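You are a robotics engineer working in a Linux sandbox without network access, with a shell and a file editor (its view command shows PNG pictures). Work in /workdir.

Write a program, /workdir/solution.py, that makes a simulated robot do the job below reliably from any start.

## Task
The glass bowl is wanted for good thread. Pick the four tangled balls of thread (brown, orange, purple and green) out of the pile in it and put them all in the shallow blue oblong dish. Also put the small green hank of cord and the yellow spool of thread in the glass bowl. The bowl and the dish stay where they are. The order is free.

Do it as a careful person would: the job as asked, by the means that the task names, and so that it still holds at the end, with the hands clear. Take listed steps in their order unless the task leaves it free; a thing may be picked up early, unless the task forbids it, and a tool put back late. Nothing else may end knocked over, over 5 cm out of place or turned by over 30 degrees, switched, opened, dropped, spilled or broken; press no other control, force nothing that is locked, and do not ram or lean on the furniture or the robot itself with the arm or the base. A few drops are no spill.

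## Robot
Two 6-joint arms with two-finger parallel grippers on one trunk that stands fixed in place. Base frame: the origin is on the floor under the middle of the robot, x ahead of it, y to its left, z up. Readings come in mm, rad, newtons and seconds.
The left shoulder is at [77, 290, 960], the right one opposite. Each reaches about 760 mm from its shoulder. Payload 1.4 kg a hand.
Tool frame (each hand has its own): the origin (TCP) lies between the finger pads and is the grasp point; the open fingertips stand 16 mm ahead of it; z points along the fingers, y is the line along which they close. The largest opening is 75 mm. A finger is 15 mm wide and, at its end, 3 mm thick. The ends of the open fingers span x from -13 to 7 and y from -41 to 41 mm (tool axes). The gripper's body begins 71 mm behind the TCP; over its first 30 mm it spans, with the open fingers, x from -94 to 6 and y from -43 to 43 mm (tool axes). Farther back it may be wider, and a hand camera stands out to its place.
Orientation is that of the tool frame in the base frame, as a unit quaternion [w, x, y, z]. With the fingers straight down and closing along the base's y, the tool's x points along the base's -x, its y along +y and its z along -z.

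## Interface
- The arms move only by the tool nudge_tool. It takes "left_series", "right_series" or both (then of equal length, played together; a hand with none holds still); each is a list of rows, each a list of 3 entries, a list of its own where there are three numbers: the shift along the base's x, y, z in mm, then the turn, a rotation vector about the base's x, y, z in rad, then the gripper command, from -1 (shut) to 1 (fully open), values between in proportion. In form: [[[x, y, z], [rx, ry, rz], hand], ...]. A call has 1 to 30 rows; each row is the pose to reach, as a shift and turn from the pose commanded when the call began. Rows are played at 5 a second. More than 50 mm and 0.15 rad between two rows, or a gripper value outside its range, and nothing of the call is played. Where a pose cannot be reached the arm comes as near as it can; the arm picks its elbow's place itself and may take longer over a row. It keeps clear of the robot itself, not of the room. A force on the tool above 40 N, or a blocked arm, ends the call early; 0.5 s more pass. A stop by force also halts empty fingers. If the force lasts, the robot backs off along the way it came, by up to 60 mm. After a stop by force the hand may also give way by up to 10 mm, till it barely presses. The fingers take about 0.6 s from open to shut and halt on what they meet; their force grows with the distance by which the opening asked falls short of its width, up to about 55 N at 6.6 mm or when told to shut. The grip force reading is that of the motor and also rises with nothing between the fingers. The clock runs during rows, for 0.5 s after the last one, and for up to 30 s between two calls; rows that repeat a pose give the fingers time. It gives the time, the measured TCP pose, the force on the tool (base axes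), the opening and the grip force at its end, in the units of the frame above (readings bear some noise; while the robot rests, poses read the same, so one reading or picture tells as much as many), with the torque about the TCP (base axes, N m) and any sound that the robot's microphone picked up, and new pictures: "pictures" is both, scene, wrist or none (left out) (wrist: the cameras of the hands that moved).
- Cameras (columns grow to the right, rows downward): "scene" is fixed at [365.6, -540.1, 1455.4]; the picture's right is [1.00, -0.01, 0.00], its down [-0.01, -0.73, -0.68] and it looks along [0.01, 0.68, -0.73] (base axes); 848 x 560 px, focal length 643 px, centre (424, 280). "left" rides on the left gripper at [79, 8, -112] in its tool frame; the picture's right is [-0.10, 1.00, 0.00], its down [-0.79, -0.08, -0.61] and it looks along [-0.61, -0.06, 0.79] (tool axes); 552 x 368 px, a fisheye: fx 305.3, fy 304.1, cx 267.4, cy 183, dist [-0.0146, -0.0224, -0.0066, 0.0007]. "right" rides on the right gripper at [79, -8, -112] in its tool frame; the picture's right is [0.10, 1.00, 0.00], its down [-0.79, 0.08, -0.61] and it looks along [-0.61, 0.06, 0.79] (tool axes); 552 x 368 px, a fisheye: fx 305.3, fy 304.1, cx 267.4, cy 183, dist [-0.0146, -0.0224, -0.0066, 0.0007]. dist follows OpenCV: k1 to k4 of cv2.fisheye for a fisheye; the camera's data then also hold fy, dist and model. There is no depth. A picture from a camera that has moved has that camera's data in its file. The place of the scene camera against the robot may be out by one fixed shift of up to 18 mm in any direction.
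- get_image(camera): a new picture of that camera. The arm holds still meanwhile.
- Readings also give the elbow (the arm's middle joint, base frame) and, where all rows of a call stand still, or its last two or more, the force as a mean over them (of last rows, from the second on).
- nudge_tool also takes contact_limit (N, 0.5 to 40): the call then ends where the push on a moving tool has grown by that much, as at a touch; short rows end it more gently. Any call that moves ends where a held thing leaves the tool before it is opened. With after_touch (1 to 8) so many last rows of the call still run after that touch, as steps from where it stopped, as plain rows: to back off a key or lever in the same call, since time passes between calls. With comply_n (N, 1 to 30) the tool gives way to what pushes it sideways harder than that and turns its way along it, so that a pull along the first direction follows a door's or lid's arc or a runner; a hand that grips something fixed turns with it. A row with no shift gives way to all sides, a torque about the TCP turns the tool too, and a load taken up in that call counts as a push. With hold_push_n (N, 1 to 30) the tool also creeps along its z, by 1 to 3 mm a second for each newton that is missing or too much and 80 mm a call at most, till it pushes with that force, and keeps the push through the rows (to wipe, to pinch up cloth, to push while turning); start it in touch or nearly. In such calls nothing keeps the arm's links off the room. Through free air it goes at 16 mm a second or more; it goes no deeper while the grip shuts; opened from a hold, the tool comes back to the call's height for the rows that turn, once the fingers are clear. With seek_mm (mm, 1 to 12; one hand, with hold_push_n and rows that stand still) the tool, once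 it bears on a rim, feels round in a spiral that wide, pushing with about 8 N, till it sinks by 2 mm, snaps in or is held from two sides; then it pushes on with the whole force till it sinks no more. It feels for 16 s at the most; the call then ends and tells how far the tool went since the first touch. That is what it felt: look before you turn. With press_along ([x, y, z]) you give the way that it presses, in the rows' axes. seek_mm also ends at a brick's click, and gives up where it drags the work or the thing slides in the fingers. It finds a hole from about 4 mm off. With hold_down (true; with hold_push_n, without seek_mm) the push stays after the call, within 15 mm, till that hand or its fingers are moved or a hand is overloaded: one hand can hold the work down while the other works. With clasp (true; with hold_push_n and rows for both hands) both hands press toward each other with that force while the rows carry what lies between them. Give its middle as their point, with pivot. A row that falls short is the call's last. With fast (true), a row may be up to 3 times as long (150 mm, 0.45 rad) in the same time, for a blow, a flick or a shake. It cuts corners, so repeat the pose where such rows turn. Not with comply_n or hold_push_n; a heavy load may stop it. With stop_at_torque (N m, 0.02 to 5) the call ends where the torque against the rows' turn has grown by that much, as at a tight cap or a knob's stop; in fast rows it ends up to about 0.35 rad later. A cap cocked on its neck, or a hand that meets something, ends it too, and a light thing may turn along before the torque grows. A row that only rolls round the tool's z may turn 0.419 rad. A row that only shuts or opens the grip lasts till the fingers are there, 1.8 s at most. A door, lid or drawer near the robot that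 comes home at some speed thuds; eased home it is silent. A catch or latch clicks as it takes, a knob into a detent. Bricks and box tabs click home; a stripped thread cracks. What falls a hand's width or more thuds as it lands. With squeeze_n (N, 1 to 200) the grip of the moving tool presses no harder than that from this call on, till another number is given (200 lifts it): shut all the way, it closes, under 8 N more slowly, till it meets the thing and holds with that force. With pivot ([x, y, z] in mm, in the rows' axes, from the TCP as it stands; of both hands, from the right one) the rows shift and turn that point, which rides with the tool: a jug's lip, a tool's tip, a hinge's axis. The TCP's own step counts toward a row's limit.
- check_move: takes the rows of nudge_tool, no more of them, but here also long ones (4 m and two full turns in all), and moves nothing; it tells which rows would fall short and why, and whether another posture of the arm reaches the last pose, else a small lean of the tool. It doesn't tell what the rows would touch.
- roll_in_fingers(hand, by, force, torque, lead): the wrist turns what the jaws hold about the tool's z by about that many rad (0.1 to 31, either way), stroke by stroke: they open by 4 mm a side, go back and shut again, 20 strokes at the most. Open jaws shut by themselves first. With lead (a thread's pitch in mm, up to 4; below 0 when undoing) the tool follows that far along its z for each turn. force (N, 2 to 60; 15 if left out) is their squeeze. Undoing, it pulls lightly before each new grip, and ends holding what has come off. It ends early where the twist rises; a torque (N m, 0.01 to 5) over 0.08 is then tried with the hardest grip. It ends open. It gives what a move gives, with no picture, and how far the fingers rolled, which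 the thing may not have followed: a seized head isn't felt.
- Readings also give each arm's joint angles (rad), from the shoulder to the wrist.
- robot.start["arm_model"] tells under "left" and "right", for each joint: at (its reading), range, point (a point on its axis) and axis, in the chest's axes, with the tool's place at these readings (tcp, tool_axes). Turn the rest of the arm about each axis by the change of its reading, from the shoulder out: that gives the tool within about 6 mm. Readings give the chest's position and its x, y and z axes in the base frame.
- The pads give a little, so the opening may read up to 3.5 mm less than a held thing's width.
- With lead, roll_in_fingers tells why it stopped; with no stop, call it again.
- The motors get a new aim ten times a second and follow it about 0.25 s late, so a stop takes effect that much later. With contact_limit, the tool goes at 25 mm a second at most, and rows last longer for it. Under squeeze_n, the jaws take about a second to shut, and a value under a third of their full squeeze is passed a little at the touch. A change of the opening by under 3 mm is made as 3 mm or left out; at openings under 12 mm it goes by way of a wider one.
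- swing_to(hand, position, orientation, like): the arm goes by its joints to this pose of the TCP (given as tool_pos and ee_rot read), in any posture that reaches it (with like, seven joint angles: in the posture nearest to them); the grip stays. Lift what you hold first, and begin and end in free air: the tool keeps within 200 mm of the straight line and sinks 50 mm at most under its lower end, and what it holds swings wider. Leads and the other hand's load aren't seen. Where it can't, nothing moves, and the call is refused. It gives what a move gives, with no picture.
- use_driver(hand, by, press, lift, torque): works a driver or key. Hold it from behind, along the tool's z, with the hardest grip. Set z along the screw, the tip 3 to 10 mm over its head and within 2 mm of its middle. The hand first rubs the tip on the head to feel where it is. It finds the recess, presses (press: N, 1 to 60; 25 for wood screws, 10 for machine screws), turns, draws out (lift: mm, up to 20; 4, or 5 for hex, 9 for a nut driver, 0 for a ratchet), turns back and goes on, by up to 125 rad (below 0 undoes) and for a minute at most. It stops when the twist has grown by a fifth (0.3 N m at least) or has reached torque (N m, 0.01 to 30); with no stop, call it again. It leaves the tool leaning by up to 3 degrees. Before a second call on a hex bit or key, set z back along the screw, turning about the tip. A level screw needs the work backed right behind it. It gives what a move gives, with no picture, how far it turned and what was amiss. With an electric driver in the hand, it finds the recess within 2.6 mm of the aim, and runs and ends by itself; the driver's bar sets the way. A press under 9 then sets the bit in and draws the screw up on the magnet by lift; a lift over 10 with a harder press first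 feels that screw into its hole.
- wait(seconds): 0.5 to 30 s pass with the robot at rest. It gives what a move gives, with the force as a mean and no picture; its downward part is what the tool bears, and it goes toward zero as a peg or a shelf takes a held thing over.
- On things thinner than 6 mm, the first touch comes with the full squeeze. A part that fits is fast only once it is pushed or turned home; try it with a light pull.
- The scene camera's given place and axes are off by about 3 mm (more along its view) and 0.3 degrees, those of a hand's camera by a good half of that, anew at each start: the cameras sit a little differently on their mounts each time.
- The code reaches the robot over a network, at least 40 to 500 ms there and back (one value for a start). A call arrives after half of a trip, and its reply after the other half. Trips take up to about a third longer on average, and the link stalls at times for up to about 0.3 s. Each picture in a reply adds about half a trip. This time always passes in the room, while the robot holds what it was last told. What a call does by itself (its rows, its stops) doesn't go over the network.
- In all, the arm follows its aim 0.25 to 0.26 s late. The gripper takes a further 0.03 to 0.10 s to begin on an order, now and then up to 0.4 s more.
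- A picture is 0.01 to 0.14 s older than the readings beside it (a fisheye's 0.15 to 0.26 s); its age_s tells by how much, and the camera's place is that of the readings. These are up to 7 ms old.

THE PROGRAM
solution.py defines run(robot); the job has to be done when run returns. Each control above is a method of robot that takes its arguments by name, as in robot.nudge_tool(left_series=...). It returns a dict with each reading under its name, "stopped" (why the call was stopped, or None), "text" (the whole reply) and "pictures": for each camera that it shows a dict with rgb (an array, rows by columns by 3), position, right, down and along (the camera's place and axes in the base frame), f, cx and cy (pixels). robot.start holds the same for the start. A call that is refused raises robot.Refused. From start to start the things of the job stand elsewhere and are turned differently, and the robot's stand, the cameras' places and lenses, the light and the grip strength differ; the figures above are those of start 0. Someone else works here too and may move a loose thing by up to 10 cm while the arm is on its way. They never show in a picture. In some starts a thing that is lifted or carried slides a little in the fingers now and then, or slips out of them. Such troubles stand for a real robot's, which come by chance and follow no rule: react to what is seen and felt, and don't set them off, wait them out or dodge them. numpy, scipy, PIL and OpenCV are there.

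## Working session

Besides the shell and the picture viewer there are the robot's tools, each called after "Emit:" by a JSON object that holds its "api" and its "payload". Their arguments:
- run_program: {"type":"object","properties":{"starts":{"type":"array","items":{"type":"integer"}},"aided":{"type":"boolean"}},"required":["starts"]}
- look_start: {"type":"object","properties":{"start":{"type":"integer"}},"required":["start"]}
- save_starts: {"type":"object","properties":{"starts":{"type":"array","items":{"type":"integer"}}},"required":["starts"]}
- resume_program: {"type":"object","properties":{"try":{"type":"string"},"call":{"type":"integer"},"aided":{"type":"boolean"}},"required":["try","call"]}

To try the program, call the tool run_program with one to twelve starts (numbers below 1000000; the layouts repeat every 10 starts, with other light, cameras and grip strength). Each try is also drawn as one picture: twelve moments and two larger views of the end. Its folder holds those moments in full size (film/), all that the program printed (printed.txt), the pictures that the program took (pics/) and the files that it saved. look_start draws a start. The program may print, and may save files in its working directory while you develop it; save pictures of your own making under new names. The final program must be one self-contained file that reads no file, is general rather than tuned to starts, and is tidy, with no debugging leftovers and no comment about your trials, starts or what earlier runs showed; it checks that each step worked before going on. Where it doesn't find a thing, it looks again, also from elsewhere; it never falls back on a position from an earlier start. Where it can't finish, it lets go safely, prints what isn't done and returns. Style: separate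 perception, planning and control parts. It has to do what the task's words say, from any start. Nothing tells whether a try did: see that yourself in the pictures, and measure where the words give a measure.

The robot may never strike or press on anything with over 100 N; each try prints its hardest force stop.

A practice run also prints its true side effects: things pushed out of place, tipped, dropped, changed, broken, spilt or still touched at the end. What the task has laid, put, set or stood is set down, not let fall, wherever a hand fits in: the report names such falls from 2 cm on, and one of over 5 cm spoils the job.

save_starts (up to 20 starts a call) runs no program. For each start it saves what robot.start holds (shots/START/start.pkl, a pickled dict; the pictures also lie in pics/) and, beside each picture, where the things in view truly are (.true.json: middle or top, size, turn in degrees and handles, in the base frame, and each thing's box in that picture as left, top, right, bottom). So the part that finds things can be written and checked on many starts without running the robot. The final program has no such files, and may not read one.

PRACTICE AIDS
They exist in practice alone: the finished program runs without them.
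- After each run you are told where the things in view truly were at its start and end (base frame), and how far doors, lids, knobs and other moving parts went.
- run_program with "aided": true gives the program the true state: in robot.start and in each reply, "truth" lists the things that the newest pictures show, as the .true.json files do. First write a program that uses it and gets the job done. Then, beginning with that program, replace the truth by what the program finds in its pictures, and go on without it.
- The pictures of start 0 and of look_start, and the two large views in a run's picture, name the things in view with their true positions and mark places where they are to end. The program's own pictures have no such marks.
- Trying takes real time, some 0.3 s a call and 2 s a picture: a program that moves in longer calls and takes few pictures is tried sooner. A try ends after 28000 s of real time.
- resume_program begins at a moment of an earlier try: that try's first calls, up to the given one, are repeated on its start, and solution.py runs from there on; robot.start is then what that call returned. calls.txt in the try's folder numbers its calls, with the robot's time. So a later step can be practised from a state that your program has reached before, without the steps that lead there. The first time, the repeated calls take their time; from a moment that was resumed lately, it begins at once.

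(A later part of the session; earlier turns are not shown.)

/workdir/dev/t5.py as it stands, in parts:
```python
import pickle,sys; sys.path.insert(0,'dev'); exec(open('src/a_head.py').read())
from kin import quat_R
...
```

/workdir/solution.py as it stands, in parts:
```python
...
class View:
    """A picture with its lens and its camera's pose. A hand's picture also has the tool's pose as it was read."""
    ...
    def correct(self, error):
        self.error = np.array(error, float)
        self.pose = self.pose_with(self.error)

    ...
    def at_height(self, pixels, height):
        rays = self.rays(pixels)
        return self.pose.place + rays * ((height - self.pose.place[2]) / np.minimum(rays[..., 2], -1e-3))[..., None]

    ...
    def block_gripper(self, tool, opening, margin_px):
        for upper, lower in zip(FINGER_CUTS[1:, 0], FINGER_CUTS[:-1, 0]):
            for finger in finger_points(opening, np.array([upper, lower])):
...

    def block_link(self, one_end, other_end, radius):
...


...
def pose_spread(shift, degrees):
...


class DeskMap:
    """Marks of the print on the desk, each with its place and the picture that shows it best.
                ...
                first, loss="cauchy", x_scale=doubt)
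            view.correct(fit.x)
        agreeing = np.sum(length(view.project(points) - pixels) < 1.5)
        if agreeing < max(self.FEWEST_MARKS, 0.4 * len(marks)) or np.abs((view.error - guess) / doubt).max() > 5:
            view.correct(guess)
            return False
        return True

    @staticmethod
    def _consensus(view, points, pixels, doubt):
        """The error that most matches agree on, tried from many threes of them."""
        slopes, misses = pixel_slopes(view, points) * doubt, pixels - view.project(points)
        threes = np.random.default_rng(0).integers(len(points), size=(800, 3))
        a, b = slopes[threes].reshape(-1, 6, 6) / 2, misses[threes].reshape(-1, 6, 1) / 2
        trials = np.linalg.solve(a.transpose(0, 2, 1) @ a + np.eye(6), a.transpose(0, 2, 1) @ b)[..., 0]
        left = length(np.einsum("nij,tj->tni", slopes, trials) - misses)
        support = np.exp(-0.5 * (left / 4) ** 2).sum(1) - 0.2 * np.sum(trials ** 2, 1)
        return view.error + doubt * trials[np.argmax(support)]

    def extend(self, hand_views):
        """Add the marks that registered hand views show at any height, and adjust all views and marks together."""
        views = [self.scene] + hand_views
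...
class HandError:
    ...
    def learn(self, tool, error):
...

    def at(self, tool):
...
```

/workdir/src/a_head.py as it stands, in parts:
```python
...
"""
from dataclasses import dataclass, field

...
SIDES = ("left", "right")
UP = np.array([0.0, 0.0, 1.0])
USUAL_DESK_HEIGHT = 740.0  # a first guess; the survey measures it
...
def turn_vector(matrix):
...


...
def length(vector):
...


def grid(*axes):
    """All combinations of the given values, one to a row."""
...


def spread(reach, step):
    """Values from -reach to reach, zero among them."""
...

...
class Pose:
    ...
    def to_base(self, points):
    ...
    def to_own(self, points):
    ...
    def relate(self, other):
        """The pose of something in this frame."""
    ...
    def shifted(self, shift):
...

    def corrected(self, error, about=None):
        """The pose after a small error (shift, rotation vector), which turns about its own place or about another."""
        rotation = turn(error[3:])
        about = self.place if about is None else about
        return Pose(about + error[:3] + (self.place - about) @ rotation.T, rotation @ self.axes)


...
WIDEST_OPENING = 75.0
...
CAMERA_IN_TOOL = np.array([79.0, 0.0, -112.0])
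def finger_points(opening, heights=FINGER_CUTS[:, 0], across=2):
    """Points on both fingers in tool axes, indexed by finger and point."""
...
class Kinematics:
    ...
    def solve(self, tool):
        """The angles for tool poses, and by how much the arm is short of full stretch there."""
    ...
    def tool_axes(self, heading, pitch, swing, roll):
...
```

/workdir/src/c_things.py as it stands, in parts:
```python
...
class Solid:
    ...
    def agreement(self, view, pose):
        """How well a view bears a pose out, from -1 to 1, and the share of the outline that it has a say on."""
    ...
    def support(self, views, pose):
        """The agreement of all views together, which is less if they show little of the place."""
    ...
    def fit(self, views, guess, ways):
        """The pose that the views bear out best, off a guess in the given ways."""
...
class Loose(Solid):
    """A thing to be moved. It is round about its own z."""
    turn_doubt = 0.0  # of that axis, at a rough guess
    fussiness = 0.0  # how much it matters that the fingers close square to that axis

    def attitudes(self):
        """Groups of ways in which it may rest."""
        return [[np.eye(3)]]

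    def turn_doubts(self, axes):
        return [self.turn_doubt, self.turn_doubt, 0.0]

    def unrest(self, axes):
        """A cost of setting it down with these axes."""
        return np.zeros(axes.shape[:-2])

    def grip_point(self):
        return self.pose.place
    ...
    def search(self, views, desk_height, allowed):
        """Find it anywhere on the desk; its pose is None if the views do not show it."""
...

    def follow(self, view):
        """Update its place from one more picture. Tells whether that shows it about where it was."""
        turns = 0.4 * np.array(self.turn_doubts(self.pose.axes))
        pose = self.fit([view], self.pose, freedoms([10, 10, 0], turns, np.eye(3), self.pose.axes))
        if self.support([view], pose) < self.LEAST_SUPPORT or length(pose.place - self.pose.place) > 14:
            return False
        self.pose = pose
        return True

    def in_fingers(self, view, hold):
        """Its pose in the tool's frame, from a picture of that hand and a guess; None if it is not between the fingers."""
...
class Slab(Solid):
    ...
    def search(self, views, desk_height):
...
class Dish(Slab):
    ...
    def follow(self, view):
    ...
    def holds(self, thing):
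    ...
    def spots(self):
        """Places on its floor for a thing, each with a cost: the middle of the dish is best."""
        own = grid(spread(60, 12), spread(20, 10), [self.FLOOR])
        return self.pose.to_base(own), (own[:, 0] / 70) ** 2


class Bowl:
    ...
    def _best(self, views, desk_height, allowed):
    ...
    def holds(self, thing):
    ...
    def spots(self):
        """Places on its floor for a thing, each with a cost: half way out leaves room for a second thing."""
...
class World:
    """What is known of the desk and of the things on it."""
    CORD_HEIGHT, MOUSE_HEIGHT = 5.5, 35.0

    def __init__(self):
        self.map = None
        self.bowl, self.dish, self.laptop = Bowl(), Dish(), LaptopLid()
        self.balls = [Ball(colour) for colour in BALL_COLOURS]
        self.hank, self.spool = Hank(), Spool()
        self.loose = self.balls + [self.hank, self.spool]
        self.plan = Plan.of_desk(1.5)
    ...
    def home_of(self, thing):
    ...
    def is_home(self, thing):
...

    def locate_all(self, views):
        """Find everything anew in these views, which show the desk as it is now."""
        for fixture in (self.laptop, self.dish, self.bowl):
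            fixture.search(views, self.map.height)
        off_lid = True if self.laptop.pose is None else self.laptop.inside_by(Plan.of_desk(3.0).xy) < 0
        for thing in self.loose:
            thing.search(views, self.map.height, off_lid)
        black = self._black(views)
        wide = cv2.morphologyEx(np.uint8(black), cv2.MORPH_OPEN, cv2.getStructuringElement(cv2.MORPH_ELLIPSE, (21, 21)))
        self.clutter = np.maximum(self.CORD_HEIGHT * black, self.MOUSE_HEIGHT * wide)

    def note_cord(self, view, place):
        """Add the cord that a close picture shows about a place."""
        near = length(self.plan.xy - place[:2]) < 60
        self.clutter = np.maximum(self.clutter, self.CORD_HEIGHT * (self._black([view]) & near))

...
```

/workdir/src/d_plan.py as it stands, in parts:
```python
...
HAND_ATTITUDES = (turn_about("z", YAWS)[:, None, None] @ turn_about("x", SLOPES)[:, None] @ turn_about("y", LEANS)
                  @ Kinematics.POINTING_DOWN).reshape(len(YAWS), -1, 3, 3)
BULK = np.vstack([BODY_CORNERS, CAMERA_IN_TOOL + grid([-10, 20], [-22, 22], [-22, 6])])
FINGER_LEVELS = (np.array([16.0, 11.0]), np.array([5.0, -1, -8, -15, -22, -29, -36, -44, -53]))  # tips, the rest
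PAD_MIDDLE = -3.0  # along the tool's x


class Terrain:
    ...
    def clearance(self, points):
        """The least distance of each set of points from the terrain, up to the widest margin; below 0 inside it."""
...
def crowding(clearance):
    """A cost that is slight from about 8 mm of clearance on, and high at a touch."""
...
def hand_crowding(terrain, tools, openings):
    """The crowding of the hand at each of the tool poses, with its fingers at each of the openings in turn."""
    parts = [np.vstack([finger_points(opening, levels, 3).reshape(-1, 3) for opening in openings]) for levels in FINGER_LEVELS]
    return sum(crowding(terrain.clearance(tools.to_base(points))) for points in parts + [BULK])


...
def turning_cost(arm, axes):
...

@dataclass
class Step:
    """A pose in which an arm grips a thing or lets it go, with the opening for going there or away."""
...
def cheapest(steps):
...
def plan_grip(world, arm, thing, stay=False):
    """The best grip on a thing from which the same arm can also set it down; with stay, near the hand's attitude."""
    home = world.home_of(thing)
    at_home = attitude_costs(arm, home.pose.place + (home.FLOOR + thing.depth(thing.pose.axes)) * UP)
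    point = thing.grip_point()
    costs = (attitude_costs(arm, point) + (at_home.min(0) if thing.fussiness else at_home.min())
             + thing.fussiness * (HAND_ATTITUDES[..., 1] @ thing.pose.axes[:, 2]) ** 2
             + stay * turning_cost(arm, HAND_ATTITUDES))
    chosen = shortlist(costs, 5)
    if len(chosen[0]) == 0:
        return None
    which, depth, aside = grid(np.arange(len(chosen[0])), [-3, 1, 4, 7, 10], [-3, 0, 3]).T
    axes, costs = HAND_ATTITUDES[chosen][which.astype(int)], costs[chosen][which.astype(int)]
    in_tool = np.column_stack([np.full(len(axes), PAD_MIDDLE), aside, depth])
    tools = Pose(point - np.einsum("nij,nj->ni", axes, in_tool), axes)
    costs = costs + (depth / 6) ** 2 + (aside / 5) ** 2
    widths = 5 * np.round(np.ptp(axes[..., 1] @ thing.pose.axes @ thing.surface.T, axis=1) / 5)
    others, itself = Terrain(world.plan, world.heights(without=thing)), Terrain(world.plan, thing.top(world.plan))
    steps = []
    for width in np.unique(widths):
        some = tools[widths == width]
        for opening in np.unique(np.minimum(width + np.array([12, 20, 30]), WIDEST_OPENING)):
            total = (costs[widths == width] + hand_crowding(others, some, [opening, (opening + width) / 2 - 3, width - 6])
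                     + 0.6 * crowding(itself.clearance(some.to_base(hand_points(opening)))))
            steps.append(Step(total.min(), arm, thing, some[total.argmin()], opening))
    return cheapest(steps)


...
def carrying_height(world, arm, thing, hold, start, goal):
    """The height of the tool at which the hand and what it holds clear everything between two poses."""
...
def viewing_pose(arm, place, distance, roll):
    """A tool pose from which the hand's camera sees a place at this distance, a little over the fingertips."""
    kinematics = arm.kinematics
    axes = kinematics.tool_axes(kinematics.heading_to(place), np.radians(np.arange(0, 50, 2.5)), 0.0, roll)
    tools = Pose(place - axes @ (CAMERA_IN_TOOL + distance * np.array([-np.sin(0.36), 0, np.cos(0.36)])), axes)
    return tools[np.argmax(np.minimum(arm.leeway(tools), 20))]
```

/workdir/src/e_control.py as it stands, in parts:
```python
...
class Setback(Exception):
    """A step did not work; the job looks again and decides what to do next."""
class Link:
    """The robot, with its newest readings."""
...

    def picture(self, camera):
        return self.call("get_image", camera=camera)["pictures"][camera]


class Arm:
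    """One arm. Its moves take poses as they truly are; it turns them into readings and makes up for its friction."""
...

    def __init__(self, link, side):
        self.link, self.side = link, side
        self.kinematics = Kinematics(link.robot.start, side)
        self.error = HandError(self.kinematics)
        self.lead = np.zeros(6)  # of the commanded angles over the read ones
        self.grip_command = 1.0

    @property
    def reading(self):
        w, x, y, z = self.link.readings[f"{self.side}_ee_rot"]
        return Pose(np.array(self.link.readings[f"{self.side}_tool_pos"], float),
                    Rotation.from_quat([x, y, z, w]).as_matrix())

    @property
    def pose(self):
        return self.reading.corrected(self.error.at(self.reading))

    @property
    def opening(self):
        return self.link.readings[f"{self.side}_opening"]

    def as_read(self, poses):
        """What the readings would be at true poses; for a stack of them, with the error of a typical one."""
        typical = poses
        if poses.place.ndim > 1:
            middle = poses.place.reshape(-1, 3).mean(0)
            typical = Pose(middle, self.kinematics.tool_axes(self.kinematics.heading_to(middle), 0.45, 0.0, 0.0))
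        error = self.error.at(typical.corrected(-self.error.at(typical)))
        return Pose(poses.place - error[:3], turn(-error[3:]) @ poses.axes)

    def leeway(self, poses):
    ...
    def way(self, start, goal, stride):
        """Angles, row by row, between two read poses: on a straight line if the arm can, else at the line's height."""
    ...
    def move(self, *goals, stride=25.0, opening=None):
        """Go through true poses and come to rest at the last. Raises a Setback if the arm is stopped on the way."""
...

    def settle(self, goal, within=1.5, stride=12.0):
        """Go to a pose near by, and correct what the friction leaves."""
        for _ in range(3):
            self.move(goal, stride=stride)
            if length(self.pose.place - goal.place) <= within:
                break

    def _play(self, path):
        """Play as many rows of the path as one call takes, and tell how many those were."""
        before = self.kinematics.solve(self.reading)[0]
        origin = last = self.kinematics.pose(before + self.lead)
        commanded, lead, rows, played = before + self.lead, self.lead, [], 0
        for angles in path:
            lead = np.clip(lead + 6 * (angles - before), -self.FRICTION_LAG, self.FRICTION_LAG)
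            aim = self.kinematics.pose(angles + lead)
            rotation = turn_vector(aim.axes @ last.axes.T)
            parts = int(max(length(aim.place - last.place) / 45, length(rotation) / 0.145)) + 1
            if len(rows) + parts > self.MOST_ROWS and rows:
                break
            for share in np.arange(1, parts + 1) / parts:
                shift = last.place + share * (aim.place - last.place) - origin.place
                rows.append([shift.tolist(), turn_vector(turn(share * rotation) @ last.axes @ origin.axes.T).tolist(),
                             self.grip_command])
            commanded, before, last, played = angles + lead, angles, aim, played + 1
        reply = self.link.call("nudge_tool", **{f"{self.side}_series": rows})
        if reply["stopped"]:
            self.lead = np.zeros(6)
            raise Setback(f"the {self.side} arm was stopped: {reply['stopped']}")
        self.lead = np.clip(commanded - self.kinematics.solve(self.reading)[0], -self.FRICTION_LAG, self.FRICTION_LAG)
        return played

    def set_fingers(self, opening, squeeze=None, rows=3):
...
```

```bash
cd /workdir; python - <<'E'
s=open('src/d_plan.py').read()
s=s.replace('''    parts = [np.vstack([finger_points(opening, levels, 3).reshape(-1, 3) for opening in openings]) for levels in FINGER_LEVELS]
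    return sum(crowding(terrain.clearance(tools.to_base(points))) for points in parts + [BULK])''','''    tips, rest = (np.vstack([finger_points(opening, levels, 3).reshape(-1, 3) for opening in openings])
                  for levels in FINGER_LEVELS)
    tools = tools.shifted(GIVE * UP)
    return sum(crowding(terrain.clearance(tools.to_base(points))) for points in (tips, rest, BULK))''')
s=s.replace('''PAD_MIDDLE = -3.0  # along the tool's x
''','''PAD_MIDDLE = -3.0  # along the tool's x
GIVE = 3.0  # a soft arm that comes down this much too far does no harm
''')
s=s.replace("costs = costs + (depth / 6) ** 2","costs = costs + (depth / 4) ** 2")
s=s.replace('''             + stay * turning_cost(arm, HAND_ATTITUDES))
''','''             + stay * turning_cost(arm, HAND_ATTITUDES))
    for axes in thing.tried:
        costs += 4 * np.exp(-(length(turn_vector(HAND_ATTITUDES @ axes.T)) / 0.4) ** 2)
''')
s=s.replace('''    return tools[np.argmax(np.minimum(arm.leeway(tools), 20))]''','''    tools.place[:, 2] = np.maximum(tools.place[:, 2], place[2] + FREE_AIR)
    return tools[np.argmax(np.minimum(arm.leeway(tools), 20))]


def backed_off(tool, desk_height):
    """The pose in free air from which the hand points at the place where it is in the given pose."""
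    return tool.shifted(tool.axes[:, 2] * (desk_height + FREE_AIR - tool.place[2]) / tool.axes[2, 2])''')
s=s.replace('''GIVE = 3.0''','''FREE_AIR = 120.0  # with its tool this high over the desk, an empty hand clears everything on it
GIVE = 3.0''')
open('src/d_plan.py','w').write(s)

s=open('src/c_things.py').read()
s=s.replace("CORD_HEIGHT, MOUSE_HEIGHT = 5.5, 35.0","CORD_HEIGHT, MOUSE_HEIGHT = 7.0, 35.0")
s=s.replace('''        """Places on its floor for a thing, each with a cost: the middle of the dish is best."""
        own = grid(spread(60, 12), spread(20, 10), [self.FLOOR])
        return self.pose.to_base(own), (own[:, 0] / 70) ** 2''','''        """Places on its floor for a thing, each with a cost: the middle of each quarter leaves room for four."""
        own = grid(spread(65, 13), spread(20, 10), [self.FLOOR])
        return self.pose.to_base(own), (length(np.abs(own[:, :2]) - [39, 20]) / 8) ** 2''')
s=s.replace('''    fussiness = 0.0  # how much it matters that the fingers close square to that axis

''','''    fussiness = 0.0  # how much it matters that the fingers close square to that axis

    def __init__(self, name, colour, surface, radius):
        super().__init__(name, colour, surface, radius)
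        self.tried = []  # the tool's axes at each try to grip it

''')
s=s.replace('''    def follow(self, view):
        pose = self.fit([view], self.pose, 0.2 * self.WAYS)
        if self.support([view], pose) < self.LEAST_SUPPORT''','''    def follow(self, views):
        pose = self.fit(views, self.pose, 0.2 * self.WAYS)
        if self.support(views, pose) < self.LEAST_SUPPORT''')
s=s.replace('''    def follow(self, view):
        pose = self._best([view],''','''    def follow(self, views):
        pose = self._best(views,''')
open('src/c_things.py','w').write(s)

s=open('src/a_head.py').read()
s=s.replace('''    def corrected(self, error, about=None):''','''    def at_height(self, height):
        return Pose(np.append(self.place[:2], height), self.axes)

    def corrected(self, error, about=None):''')
open('src/a_head.py','w').write(s)

s=open('src/e_control.py').read()
old=s[s.index("    def settle("):s.index("    def _play(")]
s=s.replace(old,'''    def rise_to(self, height):
        if self.pose.place[2] < height - 8:
            self.move(self.pose.at_height(height), stride=15.0)

    def come_down_to(self, goal):
        """From a little over a pose, get in line with it and sink to it."""
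        for _ in range(2):
            if length((self.pose.place - goal.place)[:2]) > 2.5:
                self.move(goal.at_height(max(self.pose.place[2] - 5, goal.place[2] + 10)), stride=8.0)
        self.move(goal, stride=7.0)
        if self.pose.place[2] - goal.place[2] > 2.5:
            self.move(goal, stride=7.0)
        if length(self.pose.place - goal.place) > 9:
            raise Setback(f"the {self.side} hand did not get to its place")

''')
s=s.replace('''    def as_read(self, poses):''','''    @property
    def limbs(self):
        """The true places of the shoulder, the elbow and the wrist."""
        return np.array([[*self.kinematics.base, self.kinematics.shoulder[1]], self.link.readings[f"{self.side}_elbow"],
                         self.pose.to_base(self.kinematics.wrist_in_tool)])

    def as_read(self, poses):''')
s=s.replace('''    def picture(self, camera):''','''    def picture(self, camera):''')
open('src/e_control.py','w').write(s)
E
cat > src/f_job.py <<'E'


# ----------------------------------------------------------------------------------------------------------------------
# The job
# ----------------------------------------------------------------------------------------------------------------------

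# For each arm, the looks that cover its half of the desk: x and y of the place, distance, and the hand's roll.
SURVEY = {"right": ((490, -150, 290, 0.0), (510, -10, 270, -1.2), (510, -100, 260, 0.9)),
          "left": ((490, 190, 290, 0.0), (530, 150, 270, 1.05), (510, 100, 260, -1.05))}
SQUEEZE = 18.0
SHUT_ON_NOTHING = 7.0  # an opening under this holds none of the things
MOST_TRIES, MOST_SURVEYS_IN_A_ROW, MOST_ROUNDS = 6, 4, 70


@dataclass
class Load:
    """A thing in a hand: the grip that took it, and its pose in the tool's frame."""
    grip: Step
    hold: Pose
    setbacks: int = 0


class Job:
    def __init__(self, robot):
        self.link = Link(robot)
        self.arms = {side: Arm(self.link, side) for side in SIDES}
        self.world = World()
        self.arms_out = set(self.arms.values())
        self.load = None
        self.surveys = 0
        self.surveys_in_a_row = 0  # since a hand last went for something
        self.unsure = True  # of where things are

    @property
    def desk_height(self):
        return USUAL_DESK_HEIGHT if self.world.map is None else self.world.map.height

    # Moving and looking

    def park(self, arm):
        if arm in self.arms_out:
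            arm.rise_to(self.desk_height + FREE_AIR)
            place = np.array([230.0, np.copysign(310.0, arm.kinematics.base[1]), 1000.0])
            arm.move(Pose(place, arm.kinematics.tool_axes(0.0, 0.05, 0.0, 0.0)), stride=35.0, opening=WIDEST_OPENING)
            self.arms_out.remove(arm)

    def park_all(self, but=None):
        for arm in self.arms.values():
            if arm is not but:
                self.park(arm)

    def travel(self, arm, goal, opening=WIDEST_OPENING):
        """Take an empty hand through free air to a pose there, with the other arm out of the way."""
        self.park_all(but=arm)
        self.arms_out.add(arm)
        arm.rise_to(self.desk_height + FREE_AIR)
        arm.move(goal, stride=30.0, opening=opening)

    def hand_view(self, arm):
        view = View(self.link.picture(arm.side), arm.reading)
        view.block_gripper(arm.reading, arm.opening, 4)
        view.correct(arm.error.at(arm.reading))
        return view

    def register(self, arm, view):
        """Find a hand's picture in the map of the desk, and learn from that where the hand truly is."""
        if self.world.map.register(view, pose_spread(6, 1.5) if len(arm.error.angles) else pose_spread(12, 3.5)):
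            arm.error.learn(view.tool, view.error)

    def look(self, arm):
        view = self.hand_view(arm)
        self.register(arm, view)
        return view

    def scene_view(self):
        view = View(self.link.picture("scene"))
        if self.world.map is not None:
            view.correct(self.world.map.scene.error)
        for arm in self.arms.values():
            shoulder, elbow, wrist = arm.limbs
            for ends in ((shoulder, elbow), (elbow, wrist), (wrist, arm.pose.to_base(CAMERA_IN_TOOL))):
                view.block_link(*ends, 45.0)
            view.block_gripper(arm.pose, arm.opening, 4)
        return view

    def survey(self):
        """Look the desk over with all cameras, each time from somewhere else, and find everything anew."""
        self.park_all()
        scene = self.scene_view()
        vary = np.sin(np.array([2.1, 1.3, 0.8, 2.9]) * self.surveys) * [40, 50, 20, 0.3]
        self.surveys += 1
        self.surveys_in_a_row += 1
        looks = []
        for side, arm in self.arms.items():
            for x, y, distance, roll in SURVEY[side] + vary:
                self.travel(arm, viewing_pose(arm, np.array([x, y, self.desk_height]), distance, roll))
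                looks.append((arm, self.hand_view(arm) if self.world.map is None else self.look(arm)))
        views = self.build_map(scene, looks) if self.world.map is None else [view for _, view in looks]
        self.world.locate_all([scene] + views)
        self.unsure = False

    def build_map(self, scene, looks):
        """Map the print on the desk from the first pictures; give those of the hands that found their place in it."""
        desk, placed = DeskMap(scene, USUAL_DESK_HEIGHT), []
        for _ in range(2):
            new = [(arm, view) for arm, view in looks
                   if (arm, view) not in placed and desk.register(view, pose_spread(12, 3.5))]
            placed += new
            if new:
                desk.extend([view for _, view in placed])
        if len({arm for arm, _ in placed}) < len(self.arms):
            raise Setback("the print on the desk was not recognised")
        self.world.map = desk
        for arm, view in placed:
            arm.error.learn(view.tool, view.error)
        return [view for _, view in placed]

    # Deciding

    def next_grip(self):
        """The grip to make next: on the balls, top down, before anything else goes into the bowl; None if there is none."""
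        world = self.world
        if None in (world.bowl.pose, world.dish.pose, world.laptop.pose):
            return None
        waiting = [thing for thing in world.loose
                   if thing.pose is not None and not world.is_home(thing) and len(thing.tried) < MOST_TRIES]
        on_top = [thing for thing in waiting if not any(world.lies_on(other, thing) for other in waiting)]
        ball_missing = any(ball.pose is None for ball in world.balls) and self.surveys_in_a_row < 2
        for group in (world.balls,) if ball_missing else (world.balls, [world.hank], [world.spool]):
            grips = [plan_grip(world, arm, thing) for thing in group if thing in on_top for arm in self.arms.values()]
            grips = [replace(grip, cost=grip.cost - 2 * (grip.arm in self.arms_out)) for grip in grips if grip]
            if cheapest(grips):
                return cheapest(grips)
        return None

    # Picking up and setting down

    def pick_up(self, grip):
        world, arm, thing = self.world, grip.arm, grip.thing
        self.surveys_in_a_row = 0
        self.travel(arm, backed_off(grip.tool, self.desk_height), grip.opening)
        world.look_closer(thing, self.look(arm))
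        grip = plan_grip(world, arm, thing, stay=True) or grip
        thing.tried.append(grip.tool.axes)
        arm.move(grip.tool.at_height(arm.pose.place[2] - 10), grip.tool.shifted(25 * UP), stride=15.0, opening=grip.opening)

        aimed_at = thing.pose.place
        if not thing.follow(self.look(arm)) or length(thing.pose.place - aimed_at) > 9:
            raise Setback(f"the {thing.name} is not under the fingers")
        grip.tool = grip.tool.shifted(thing.pose.place - aimed_at)
        arm.come_down_to(grip.tool)
        arm.set_fingers(0.0, SQUEEZE, rows=8)
        hold = arm.pose.relate(thing.pose)
        hold.place[1] = 0.0
        if arm.opening > SHUT_ON_NOTHING:
            arm.move(arm.pose.shifted(14 * UP), stride=7.0)
            hold = thing.in_fingers(self.look(arm), hold)
            if hold is not None and arm.opening > SHUT_ON_NOTHING:
                self.load = Load(grip, hold)
                return
            arm.move(grip.tool.shifted(2 * UP), stride=7.0)
        arm.set_fingers(grip.opening)
        raise Setback(f"the fingers did not get the {thing.name}")

    def set_down(self):
        world, load = self.world, self.load
        arm, thing = load.grip.arm, load.grip.thing
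        home = world.home_of(thing)
        release = self.carry_over(home)
        for _ in range(3):
            views = [self.look(arm), self.scene_view()]
            load.hold = thing.in_fingers(views[0], load.hold) or load.hold
            if home.follow(views):
                break
            world.find_again(home, views)
            release = self.carry_over(home)
        else:
            raise Setback(f"the {home.name} is not where it was")
        release = self.plan_release(*home.spots())
        arm.move(release.tool.at_height(max(arm.pose.place[2], release.tool.place[2] + 16)),
                 release.tool.shifted(16 * UP), stride=12.0)
        self.let_go(release)
        arm.rise_to(self.desk_height + FREE_AIR - 30)
        arm.move(backed_off(release.tool, self.desk_height))
        if not (thing.follow(self.look(arm)) and world.is_home(thing)):
            raise Setback(f"the {thing.name} is not where it was set down")

    def plan_release(self, spots, costs):
        grip = self.load.grip
        release = plan_release(self.world, grip.arm, grip.thing, self.load.hold,
                               min(grip.arm.opening + 14, WIDEST_OPENING), spots, costs)
        if release is None:
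            raise Setback(f"there is no way to set the {grip.thing.name} down")
        return release

    def carry(self, release):
        arm = release.arm
        height = carrying_height(self.world, arm, release.thing, self.load.hold, arm.pose, release.tool)
        height = max(height, release.tool.place[2] + 25)
        arm.rise_to(height)
        arm.move(release.tool.at_height(height), stride=18.0)
        if arm.opening < SHUT_ON_NOTHING:
            raise Setback(f"the {release.thing.name} has slipped out")

    def carry_over(self, home):
        release = self.plan_release(*home.spots())
        self.carry(release)
        return release

    def let_go(self, release):
        release.arm.come_down_to(release.tool)
        release.thing.pose = release.arm.pose.carry(self.load.hold)
        release.arm.set_fingers(release.opening, rows=4)
        self.load = None

    def put_back(self):
        """Set what the hand holds down where it was picked up, or failing that straight under the hand."""
        grip = self.load.grip
        try:
            self.carry(grip)
            grip.arm.move(grip.tool.shifted(16 * UP), stride=12.0)
            self.let_go(grip)
        except Setback as setback:
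            print(f"Could not put the {grip.thing.name} back: {setback}")
            grip.arm.set_fingers(grip.opening)
            self.load = None
        self.unsure = True

    # The whole

    def recover(self, setback):
        print(f"Setback: {setback}")
        if self.load is not None and self.load.grip.arm.opening < SHUT_ON_NOTHING:
            self.load = None
        if self.load is None:
            self.unsure = True
        else:
            self.load.setbacks += 1

    def undone(self):
        return [thing for thing in self.world.loose if not self.world.is_home(thing)]

    def advance(self):
        """Take the next step. Tells whether there may be more to do."""
        if self.load is not None:
            self.set_down() if self.load.setbacks < 3 else self.put_back()
            return True
        grip = None if self.unsure else self.next_grip()
        if grip is not None:
            self.pick_up(grip)
        elif self.surveys_in_a_row == 0 or (self.undone() or self.unsure) and self.surveys_in_a_row < MOST_SURVEYS_IN_A_ROW:
            self.survey()
        else:
            return False
        return True

    def run(self):
        for _ in range(MOST_ROUNDS):
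            try:
                if not self.advance():
                    break
            except Setback as setback:
                self.recover(setback)
        if self.load is not None:
            self.put_back()
        try:
            self.park_all()
        except Setback as setback:
            print(f"Not done: the hands are not parked, {setback}")
        for thing in self.undone():
            print(f"Not done: the {thing.name} " + ("was not found" if thing.pose is None
                                                    else f"is not in the {self.world.home_of(thing).name}"))
        if not self.undone():
            print("Done: the four balls are in the dish; the hank and the spool are in the bowl.")


def run(robot):
    Job(robot).run()
E
python - <<'E'
s=open('/workdir/src/a_head.py').read()
s=s.replace("from dataclasses import dataclass, field","from dataclasses import dataclass, replace")
s=s.replace('''@dataclass
class Pose''','''@dataclass(eq=False)
class Pose''')
open('/workdir/src/a_head.py','w').write(s)
s=open('/workdir/src/c_things.py').read()
s=s.replace('''    def note_cord(self, view, place):
        """Add the cord that a close picture shows about a place."""
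        near = length(self.plan.xy - place[:2]) < 60
''','''    def find_again(self, container, views):
        """Look for a container all over the desk; what lay in it is taken to have gone along."""
        before, content = container.pose, [thing for thing in self.loose if thing.pose is not None and container.holds(thing)]
        container.search(views, self.map.height)
        container.pose = container.pose or before
        for thing in content:
            thing.pose = thing.pose.shifted(container.pose.place - before.place)

    def look_closer(self, thing, view):
        """Update a thing and what lies about it from a close picture. Raises a Setback if the thing is not there."""
        if not thing.follow(view):
            raise Setback(f"the {thing.name} is not where it was")
        for other in self.loose:
            if other is not thing and other.pose is not None and length(other.pose.place - thing.pose.place) < 70:
                if other.agreement(view, other.pose)[1] > 0.8:
                    other.follow(view)
        near = length(self.plan.xy - thing.pose.place[:2]) < 60
''')
s=s.replace('''    def locate_all(self, views):''','''    @staticmethod
    def lies_on(upper, lower):
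        offset = upper.pose.place - lower.pose.place
        return length(offset[:2]) < 31 and offset[2] > 16

    def locate_all(self, views):''')
open('/workdir/src/c_things.py','w').write(s)
E
cat > dev/trace.py <<'E'


# ---- development tracing (not part of the final program) ----
import pickle as _pickle, time as _time, traceback as _tb
np.set_printoptions(precision=1, suppress=True, linewidth=200)
_LOG = open("trace.txt", "w")
_J = {}
def _say(*a):
    j = _J.get("job"); t = j.link.readings["t"] if j else 0
    print("%6.1f #%d" % (t, _J.get("n", 0)), *a, file=_LOG, flush=True)
def _wrap(cls, name, after=None, before=None):
    f = getattr(cls, name)
    def g(*a, **k):
        b = before(*a, **k) if before else None
        r = f(*a, **k)
        if after: after(r, b, *a, **k)
        return r
    setattr(cls, name, g)
def _truth(thing):
    j = _J["job"]; T = _J.get("truth")
    if not T or thing.pose is None: return ""
    n = {"hank": "cord hank", "spool": "thread spool", "dish": "washing tablet dish", "bowl": "glass bowl", "laptop": "laptop"}.get(thing.name, "thread tangle")
    c = [np.array(t["centre"]) for t in T if t["name"] == n]
    if not c: return ""
    off = _J.get("off", 0); e = min((thing.pose.place - off - x for x in c), key=length)
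    return "err%s" % e
def _called(r, b, link, control, **k):
    _J["n"] = _J.get("n", 0) + 1
    if r.get("truth"): _J["truth"] = r["truth"]
    if r.get("stopped"): _say("STOPPED", r["stopped"])
    if r.get("sound") or "thud" in r.get("text", ""): _say("SOUND", r.get("sound"), [l for l in r["text"].splitlines() if "thud" in l])
_wrap(Link, "call", _called)
_wrap(Job, "__init__", lambda r, b, j, robot: _J.update(job=j))
def _located(r, b, w, views):
    T = _J.get("truth")
    if T and w.bowl.pose is not None and "off" not in _J:
        c = [t["centre"] for t in T if t["name"] == "glass bowl"]
        if c: _J["off"] = np.append(w.bowl.pose.place[:2] - c[0][:2], w.map.height - 742)
    _say("survey: desk %.1f marks %d views %d cpu %.1f" % (w.map.height, len(w.map.points), len(views), _time.process_time() - b), "off", _J.get("off"))
    for t in [w.bowl, w.dish, w.laptop] + w.loose:
        _say("   ", t.name, None if t.pose is None else (t.pose.place, t.pose.axes[:, 2] if t in (w.hank, w.spool) else "", "%.2f" % t.support(views, t.pose) if t is not w.bowl else "", _truth(t)))
_wrap(World, "locate_all", _located, lambda *a: _time.process_time())
def _step(s):
    if s is None: return "none"
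    a, _ = s.arm.kinematics.solve(s.arm.as_read(s.tool))
    return "%s %s cost %.1f op %.0f at %s tilt %.0f slope %.0f roll %.0f lee %.0f" % (s.thing.name, s.arm.side, s.cost, s.opening, s.tool.place, np.degrees(np.arccos(-s.tool.axes[2, 2])), np.degrees(np.arcsin(s.tool.axes[2, 1])), np.degrees(a[5]), s.arm.leeway(s.tool))
_pg, _pr = plan_grip, plan_release
def plan_grip(w, arm, thing, stay=False):
    s = _pg(w, arm, thing, stay)
    if stay: _say("GRIP", _step(s), "in tool", None if s is None else s.tool.to_own(thing.pose.place))
    return s
def plan_release(*a):
    s = _pr(*a); _say("release", _step(s)); return s
_wrap(Loose, "follow", lambda r, b, t, v: _say("  follow", t.name, r, t.pose.place - b, "%.2f/%.2f" % t.agreement(v, t.pose), _truth(t)), lambda t, v: t.pose.place)
for _c in (Dish, Bowl):
    _wrap(_c, "follow", lambda r, b, t, v: _say("  follow", t.name, r, t.pose.place - b, _truth(t)), lambda t, v: t.pose.place)
_wrap(Loose, "in_fingers", lambda r, b, t, v, h: _say("  hold", t.name, h.place, "->", r and (r.place, "turn", np.degrees(turn_vector(r.axes @ h.axes.T)), "%.2f/%.2f" % t.agreement(v, v.tool.corrected(v.error).carry(r)))))
def _reg(r, b, m, v, d):
    if _J["job"].world.map is not None: _say("  register", r, v.error[:3] - b[:3], np.degrees(v.error[3:] - b[3:]))
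_wrap(DeskMap, "register", _reg, lambda m, v, d: v.error.copy())
def _moved(r, b, a, *g, **k):
    e = a.pose.place - g[-1].place
    if k.get("stride", 25) < 16 or length(e) > 8: _say("  move", a.side, "z%.0f" % (g[-1].place[2] - _J["job"].desk_height), "miss", e, "turn %.1f" % np.degrees(length(turn_vector(a.pose.axes @ g[-1].axes.T))), "F", np.array(a.link.readings[a.side + "_force"]), "op", a.opening)
_wrap(Arm, "move", _moved)
_wrap(Arm, "set_fingers", lambda r, b, a, o, *x, **k: _say("  fingers", o, "->", a.opening, "force", a.link.readings[a.side + "_gripper_force"], "shift", a.pose.place - b), lambda a, *x, **k: a.pose.place)
_wrap(Job, "recover", None, lambda j, s: _say("SETBACK", s))
E
cat > dev/build.sh <<'E'
#!/bin/bash
cd /workdir; cat src/*.py > solution.py
if [ "$1" = trace ]; then cat dev/trace.py >> solution.py; fi
python -m py_compile solution.py && echo built $1
E
chmod +x dev/build.sh; dev/build.sh trace; python dev/t18.py 0 8
```

```text
built trace
layout 0 [520.1  52.9 741.7]
  brown  l   4.4 op65 tilt23 slope  0 roll -22 lee 60 [-3.  0.  1.] | l   8.4 op60 tilt38 slope  0 roll  23 lee 73 [39.  10.  21.5] 0.9 0.2
  green  l   7.7 op47 tilt23 slope  0 roll  -2 lee 91 [-3.  0.  4.] | l   7.4 op42 tilt38 slope  0 roll  19 lee 26 [-39.   20.   21.5] 2.4 0.2
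  orange r   4.7 op47 tilt30 slope  0 roll  44 lee 28 [-3.  0.  1.] | r   4.6 op42 tilt 0 slope  0 roll  -5 lee 44 [-39.  -20.   21.3] 1.6 0.2
  purple r   9.8 op47 tilt45 slope  0 roll  -6 lee 72 [-3.  0.  7.] | r  14.2 op42 tilt 8 slope  0 roll -40 lee 62 [ 13.  -20.   21.4] 0.8 0.2
  hank   l  22.1 op75 tilt32 slope-12 roll 107 lee 18 [-3.  0. 10.] | l   6.8 op70 tilt23 slope  0 roll  27 lee 52 [12.   0.  20.9] 0.3 0.1
  spool  l   0.9 op55 tilt 8 slope  0 roll -65 lee111 [-4.3  0.  10.9] | l   6.0 op50 tilt 8 slope  0 roll-103 lee 39 [-21.2  -8.8  35.5] 0.7 0.1
layout 8 [571.8  95.5 737.7]
  brown  l   5.9 op65 tilt30 slope  0 roll -28 lee 55 [-3.  0.  4.] | l   6.1 op60 tilt45 slope  0 roll  23 lee 61 [ 39.  -20.   21.5] 0.6 0.1
  green  l   7.9 op47 tilt23 slope  0 roll -18 lee 58 [-3.  0.  4.] | l   6.0 op42 tilt38 slope  0 roll  17 lee 73 [39.  20.  21.5] 2.0 0.2
  orange l   8.1 op47 tilt12 slope-12 roll 100 lee 33 [-3.  0.  4.] | l   7.0 op42 tilt45 slope  0 roll  31 lee 29 [-39.   20.   21.3] 1.3 0.2
  purple l  13.1 op47 tilt38 slope  0 roll  49 lee 37 [-3.  0.  7.] | l  13.1 op42 tilt45 slope -6 roll  40 lee  5 [-39.  -20.   21.3] 0.6 0.2
  hank   l  14.5 op52 tilt45 slope  0 roll -34 lee 28 [-3.  0.  4.] | l   5.6 op47 tilt23 slope  0 roll  22 lee 51 [-18.    0.   23.9] 0.3 0.2
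  spool  l   2.1 op55 tilt23 slope  0 roll -10 lee153 [ 0.8  0.  10.2] | l   4.4 op50 tilt23 slope  0 roll  10 lee 21 [16.6  6.9 35.5] 0.6 0.1
```

Emit:
{"api": "run_program", "payload": {"starts": [2], "aided": true}}

```text
start 2: the program ran to its end; ended at 1370 s after 576 calls; force stops 0; side effects: none; picture: runs/006_start2/film.png
truly, at the start (base frame, mm): thread tangle middle [521.0, 54.0, 798.0], turned -93.0 degrees; washing tablet dish middle [470.0, -139.0, 750.0], turned -90.0 degrees; thread tangle middle [520.0, 26.0, 767.0], turned -90.0 degrees; thread tangle middle [541.0, 62.0, 767.0], turned -90.0 degrees; thread tangle middle [499.0, 62.0, 767.0], turned -90.0 degrees; cord hank middle [524.0, 171.0, 753.0], turned 132.0 degrees; glass bowl middle [520.0, 50.0, 768.0], turned -90.0 degrees; thread spool middle [445.0, 173.0, 770.0], turned 174.0 degrees; mouse middle [497.0, -272.0, 759.0], turned -76.0 degrees; desk mat middle [562.0, -78.0, 741.0], turned -89.0 degrees; order slip middle [563.0, 368.0, 740.0], its own corners [[474.0, 466.0, 740.0], [438.0, 323.0, 740.0], [652.0, 269.0, 740.0], [687.0, 413.0, 740.0]], 100% lying open
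truly, at the end (base frame, mm): thread tangle middle [494.0, 41.0, 765.0], turned -46.0 degrees; washing tablet dish middle [470.0, -139.0, 750.0], turned -90.0 degrees; thread tangle middle [441.0, -109.0, 764.0], turned -159.0 degrees; thread tangle middle [475.0, -187.0, 764.0], turned -106.0 degrees; thread tangle middle [440.0, -180.0, 764.0], turned -92.0 degrees; cord hank middle [536.0, 59.0, 760.0], turned -164.0 degrees; glass bowl middle [522.0, 49.0, 768.0], turned -92.0 degrees; thread spool middle [538.0, 29.0, 777.0], turned -164.0 degrees; printer output tray middle [405.0, -471.0, 761.0], slid to 75.0 (shut 0.0, open 85.0); newspaper middle [370.0, -610.0, 896.0], its own corners [[562.0, -486.0, 896.0], [182.0, -479.0, 896.0], [178.0, -734.0, 897.0], [558.0, -741.0, 897.0]], 100% lying open; scanner lid middle [374.0, -624.0, 890.0], turned to -0.0 degrees (shut 0.0, open 70.0); mouse middle [497.0, -272.0, 759.0], turned -76.0 degrees; sheet of paper middle [405.0, -620.0, 897.0], its own corners [[565.0, -534.0, 897.0], [270.0, -498.0, 897.0], [245.0, -706.0, 896.0], [539.0, -742.0, 896.0]], 100% lying open; stapler arm middle [543.0, 434.0, 764.0], turned to -0.0 degrees (shut 0.0, open 7.0); ink tank printer middle [405.0, -670.0, 874.0], turned 180.0 degrees; order slip middle [563.0, 368.0, 740.0], its own corners [[474.0, 466.0, 740.0], [438.0, 323.0, 740.0], [652.0, 269.0, 740.0], [687.0, 413.0, 740.0]], 100% lying open
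truly, parts that move: stapler arm turns from 0 (shut) to 7 (open) degrees: -0 at the start, -0 to -0 on the way, -0 at the end; printer output tray slides from 0 (shut) to 85 (open) mm: 75 at the start, 75 to 75 on the way, 75 at the end; scanner lid turns from 0 (shut) to 70 (open) degrees: -0 at the start, -0 to -0 on the way, -0 at the end; laptop lid turns from 0 (shut) to 105 (open) degrees: -0 at the start, -0 to -0 on the way, -0 at the end; printer power key slides from 0 (shut) to 3 (open) mm: -0 at the start, -0 to -0 on the way, -0 at the end; printer copy key slides from 0 (shut) to 3 (open) mm: -0 at the start, -0 to -0 on the way, -0 at the end; extension board switch turns from -7 (shut) to 7 (open) degrees: 7 at the start, 7 to 7 on the way, 7 at the end; printer cleaning key slides from 0 (shut) to 3 (open) mm: -0 at the start, -0 to -0 on the way, -0 at the end
Setback: the fingers did not get the brown ball
Setback: the fingers did not get the brown ball
Setback: the brown ball is not where it was
Setback: the fingers did not get the purple ball
Setback: the fingers did not get the orange ball
Setback: the fingers did not get the purple ball
Setback: the fingers did not get the brown ball
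Setback: the fingers did not get the purple ball
Setback: the fingers did not get the purple ball
Setback: the fingers did not get the orange ball
Setback: the fingers did not get the brown ball
Setback: the fingers did not get the orange ball
Setback: the orange ball is not where it was set down
Setback: the purple ball is not where it was set down
Setback: the fingers did not get the brown ball
Setback: the fingers did not get the brown ball
Not done: the brown ball is not in the dish
```

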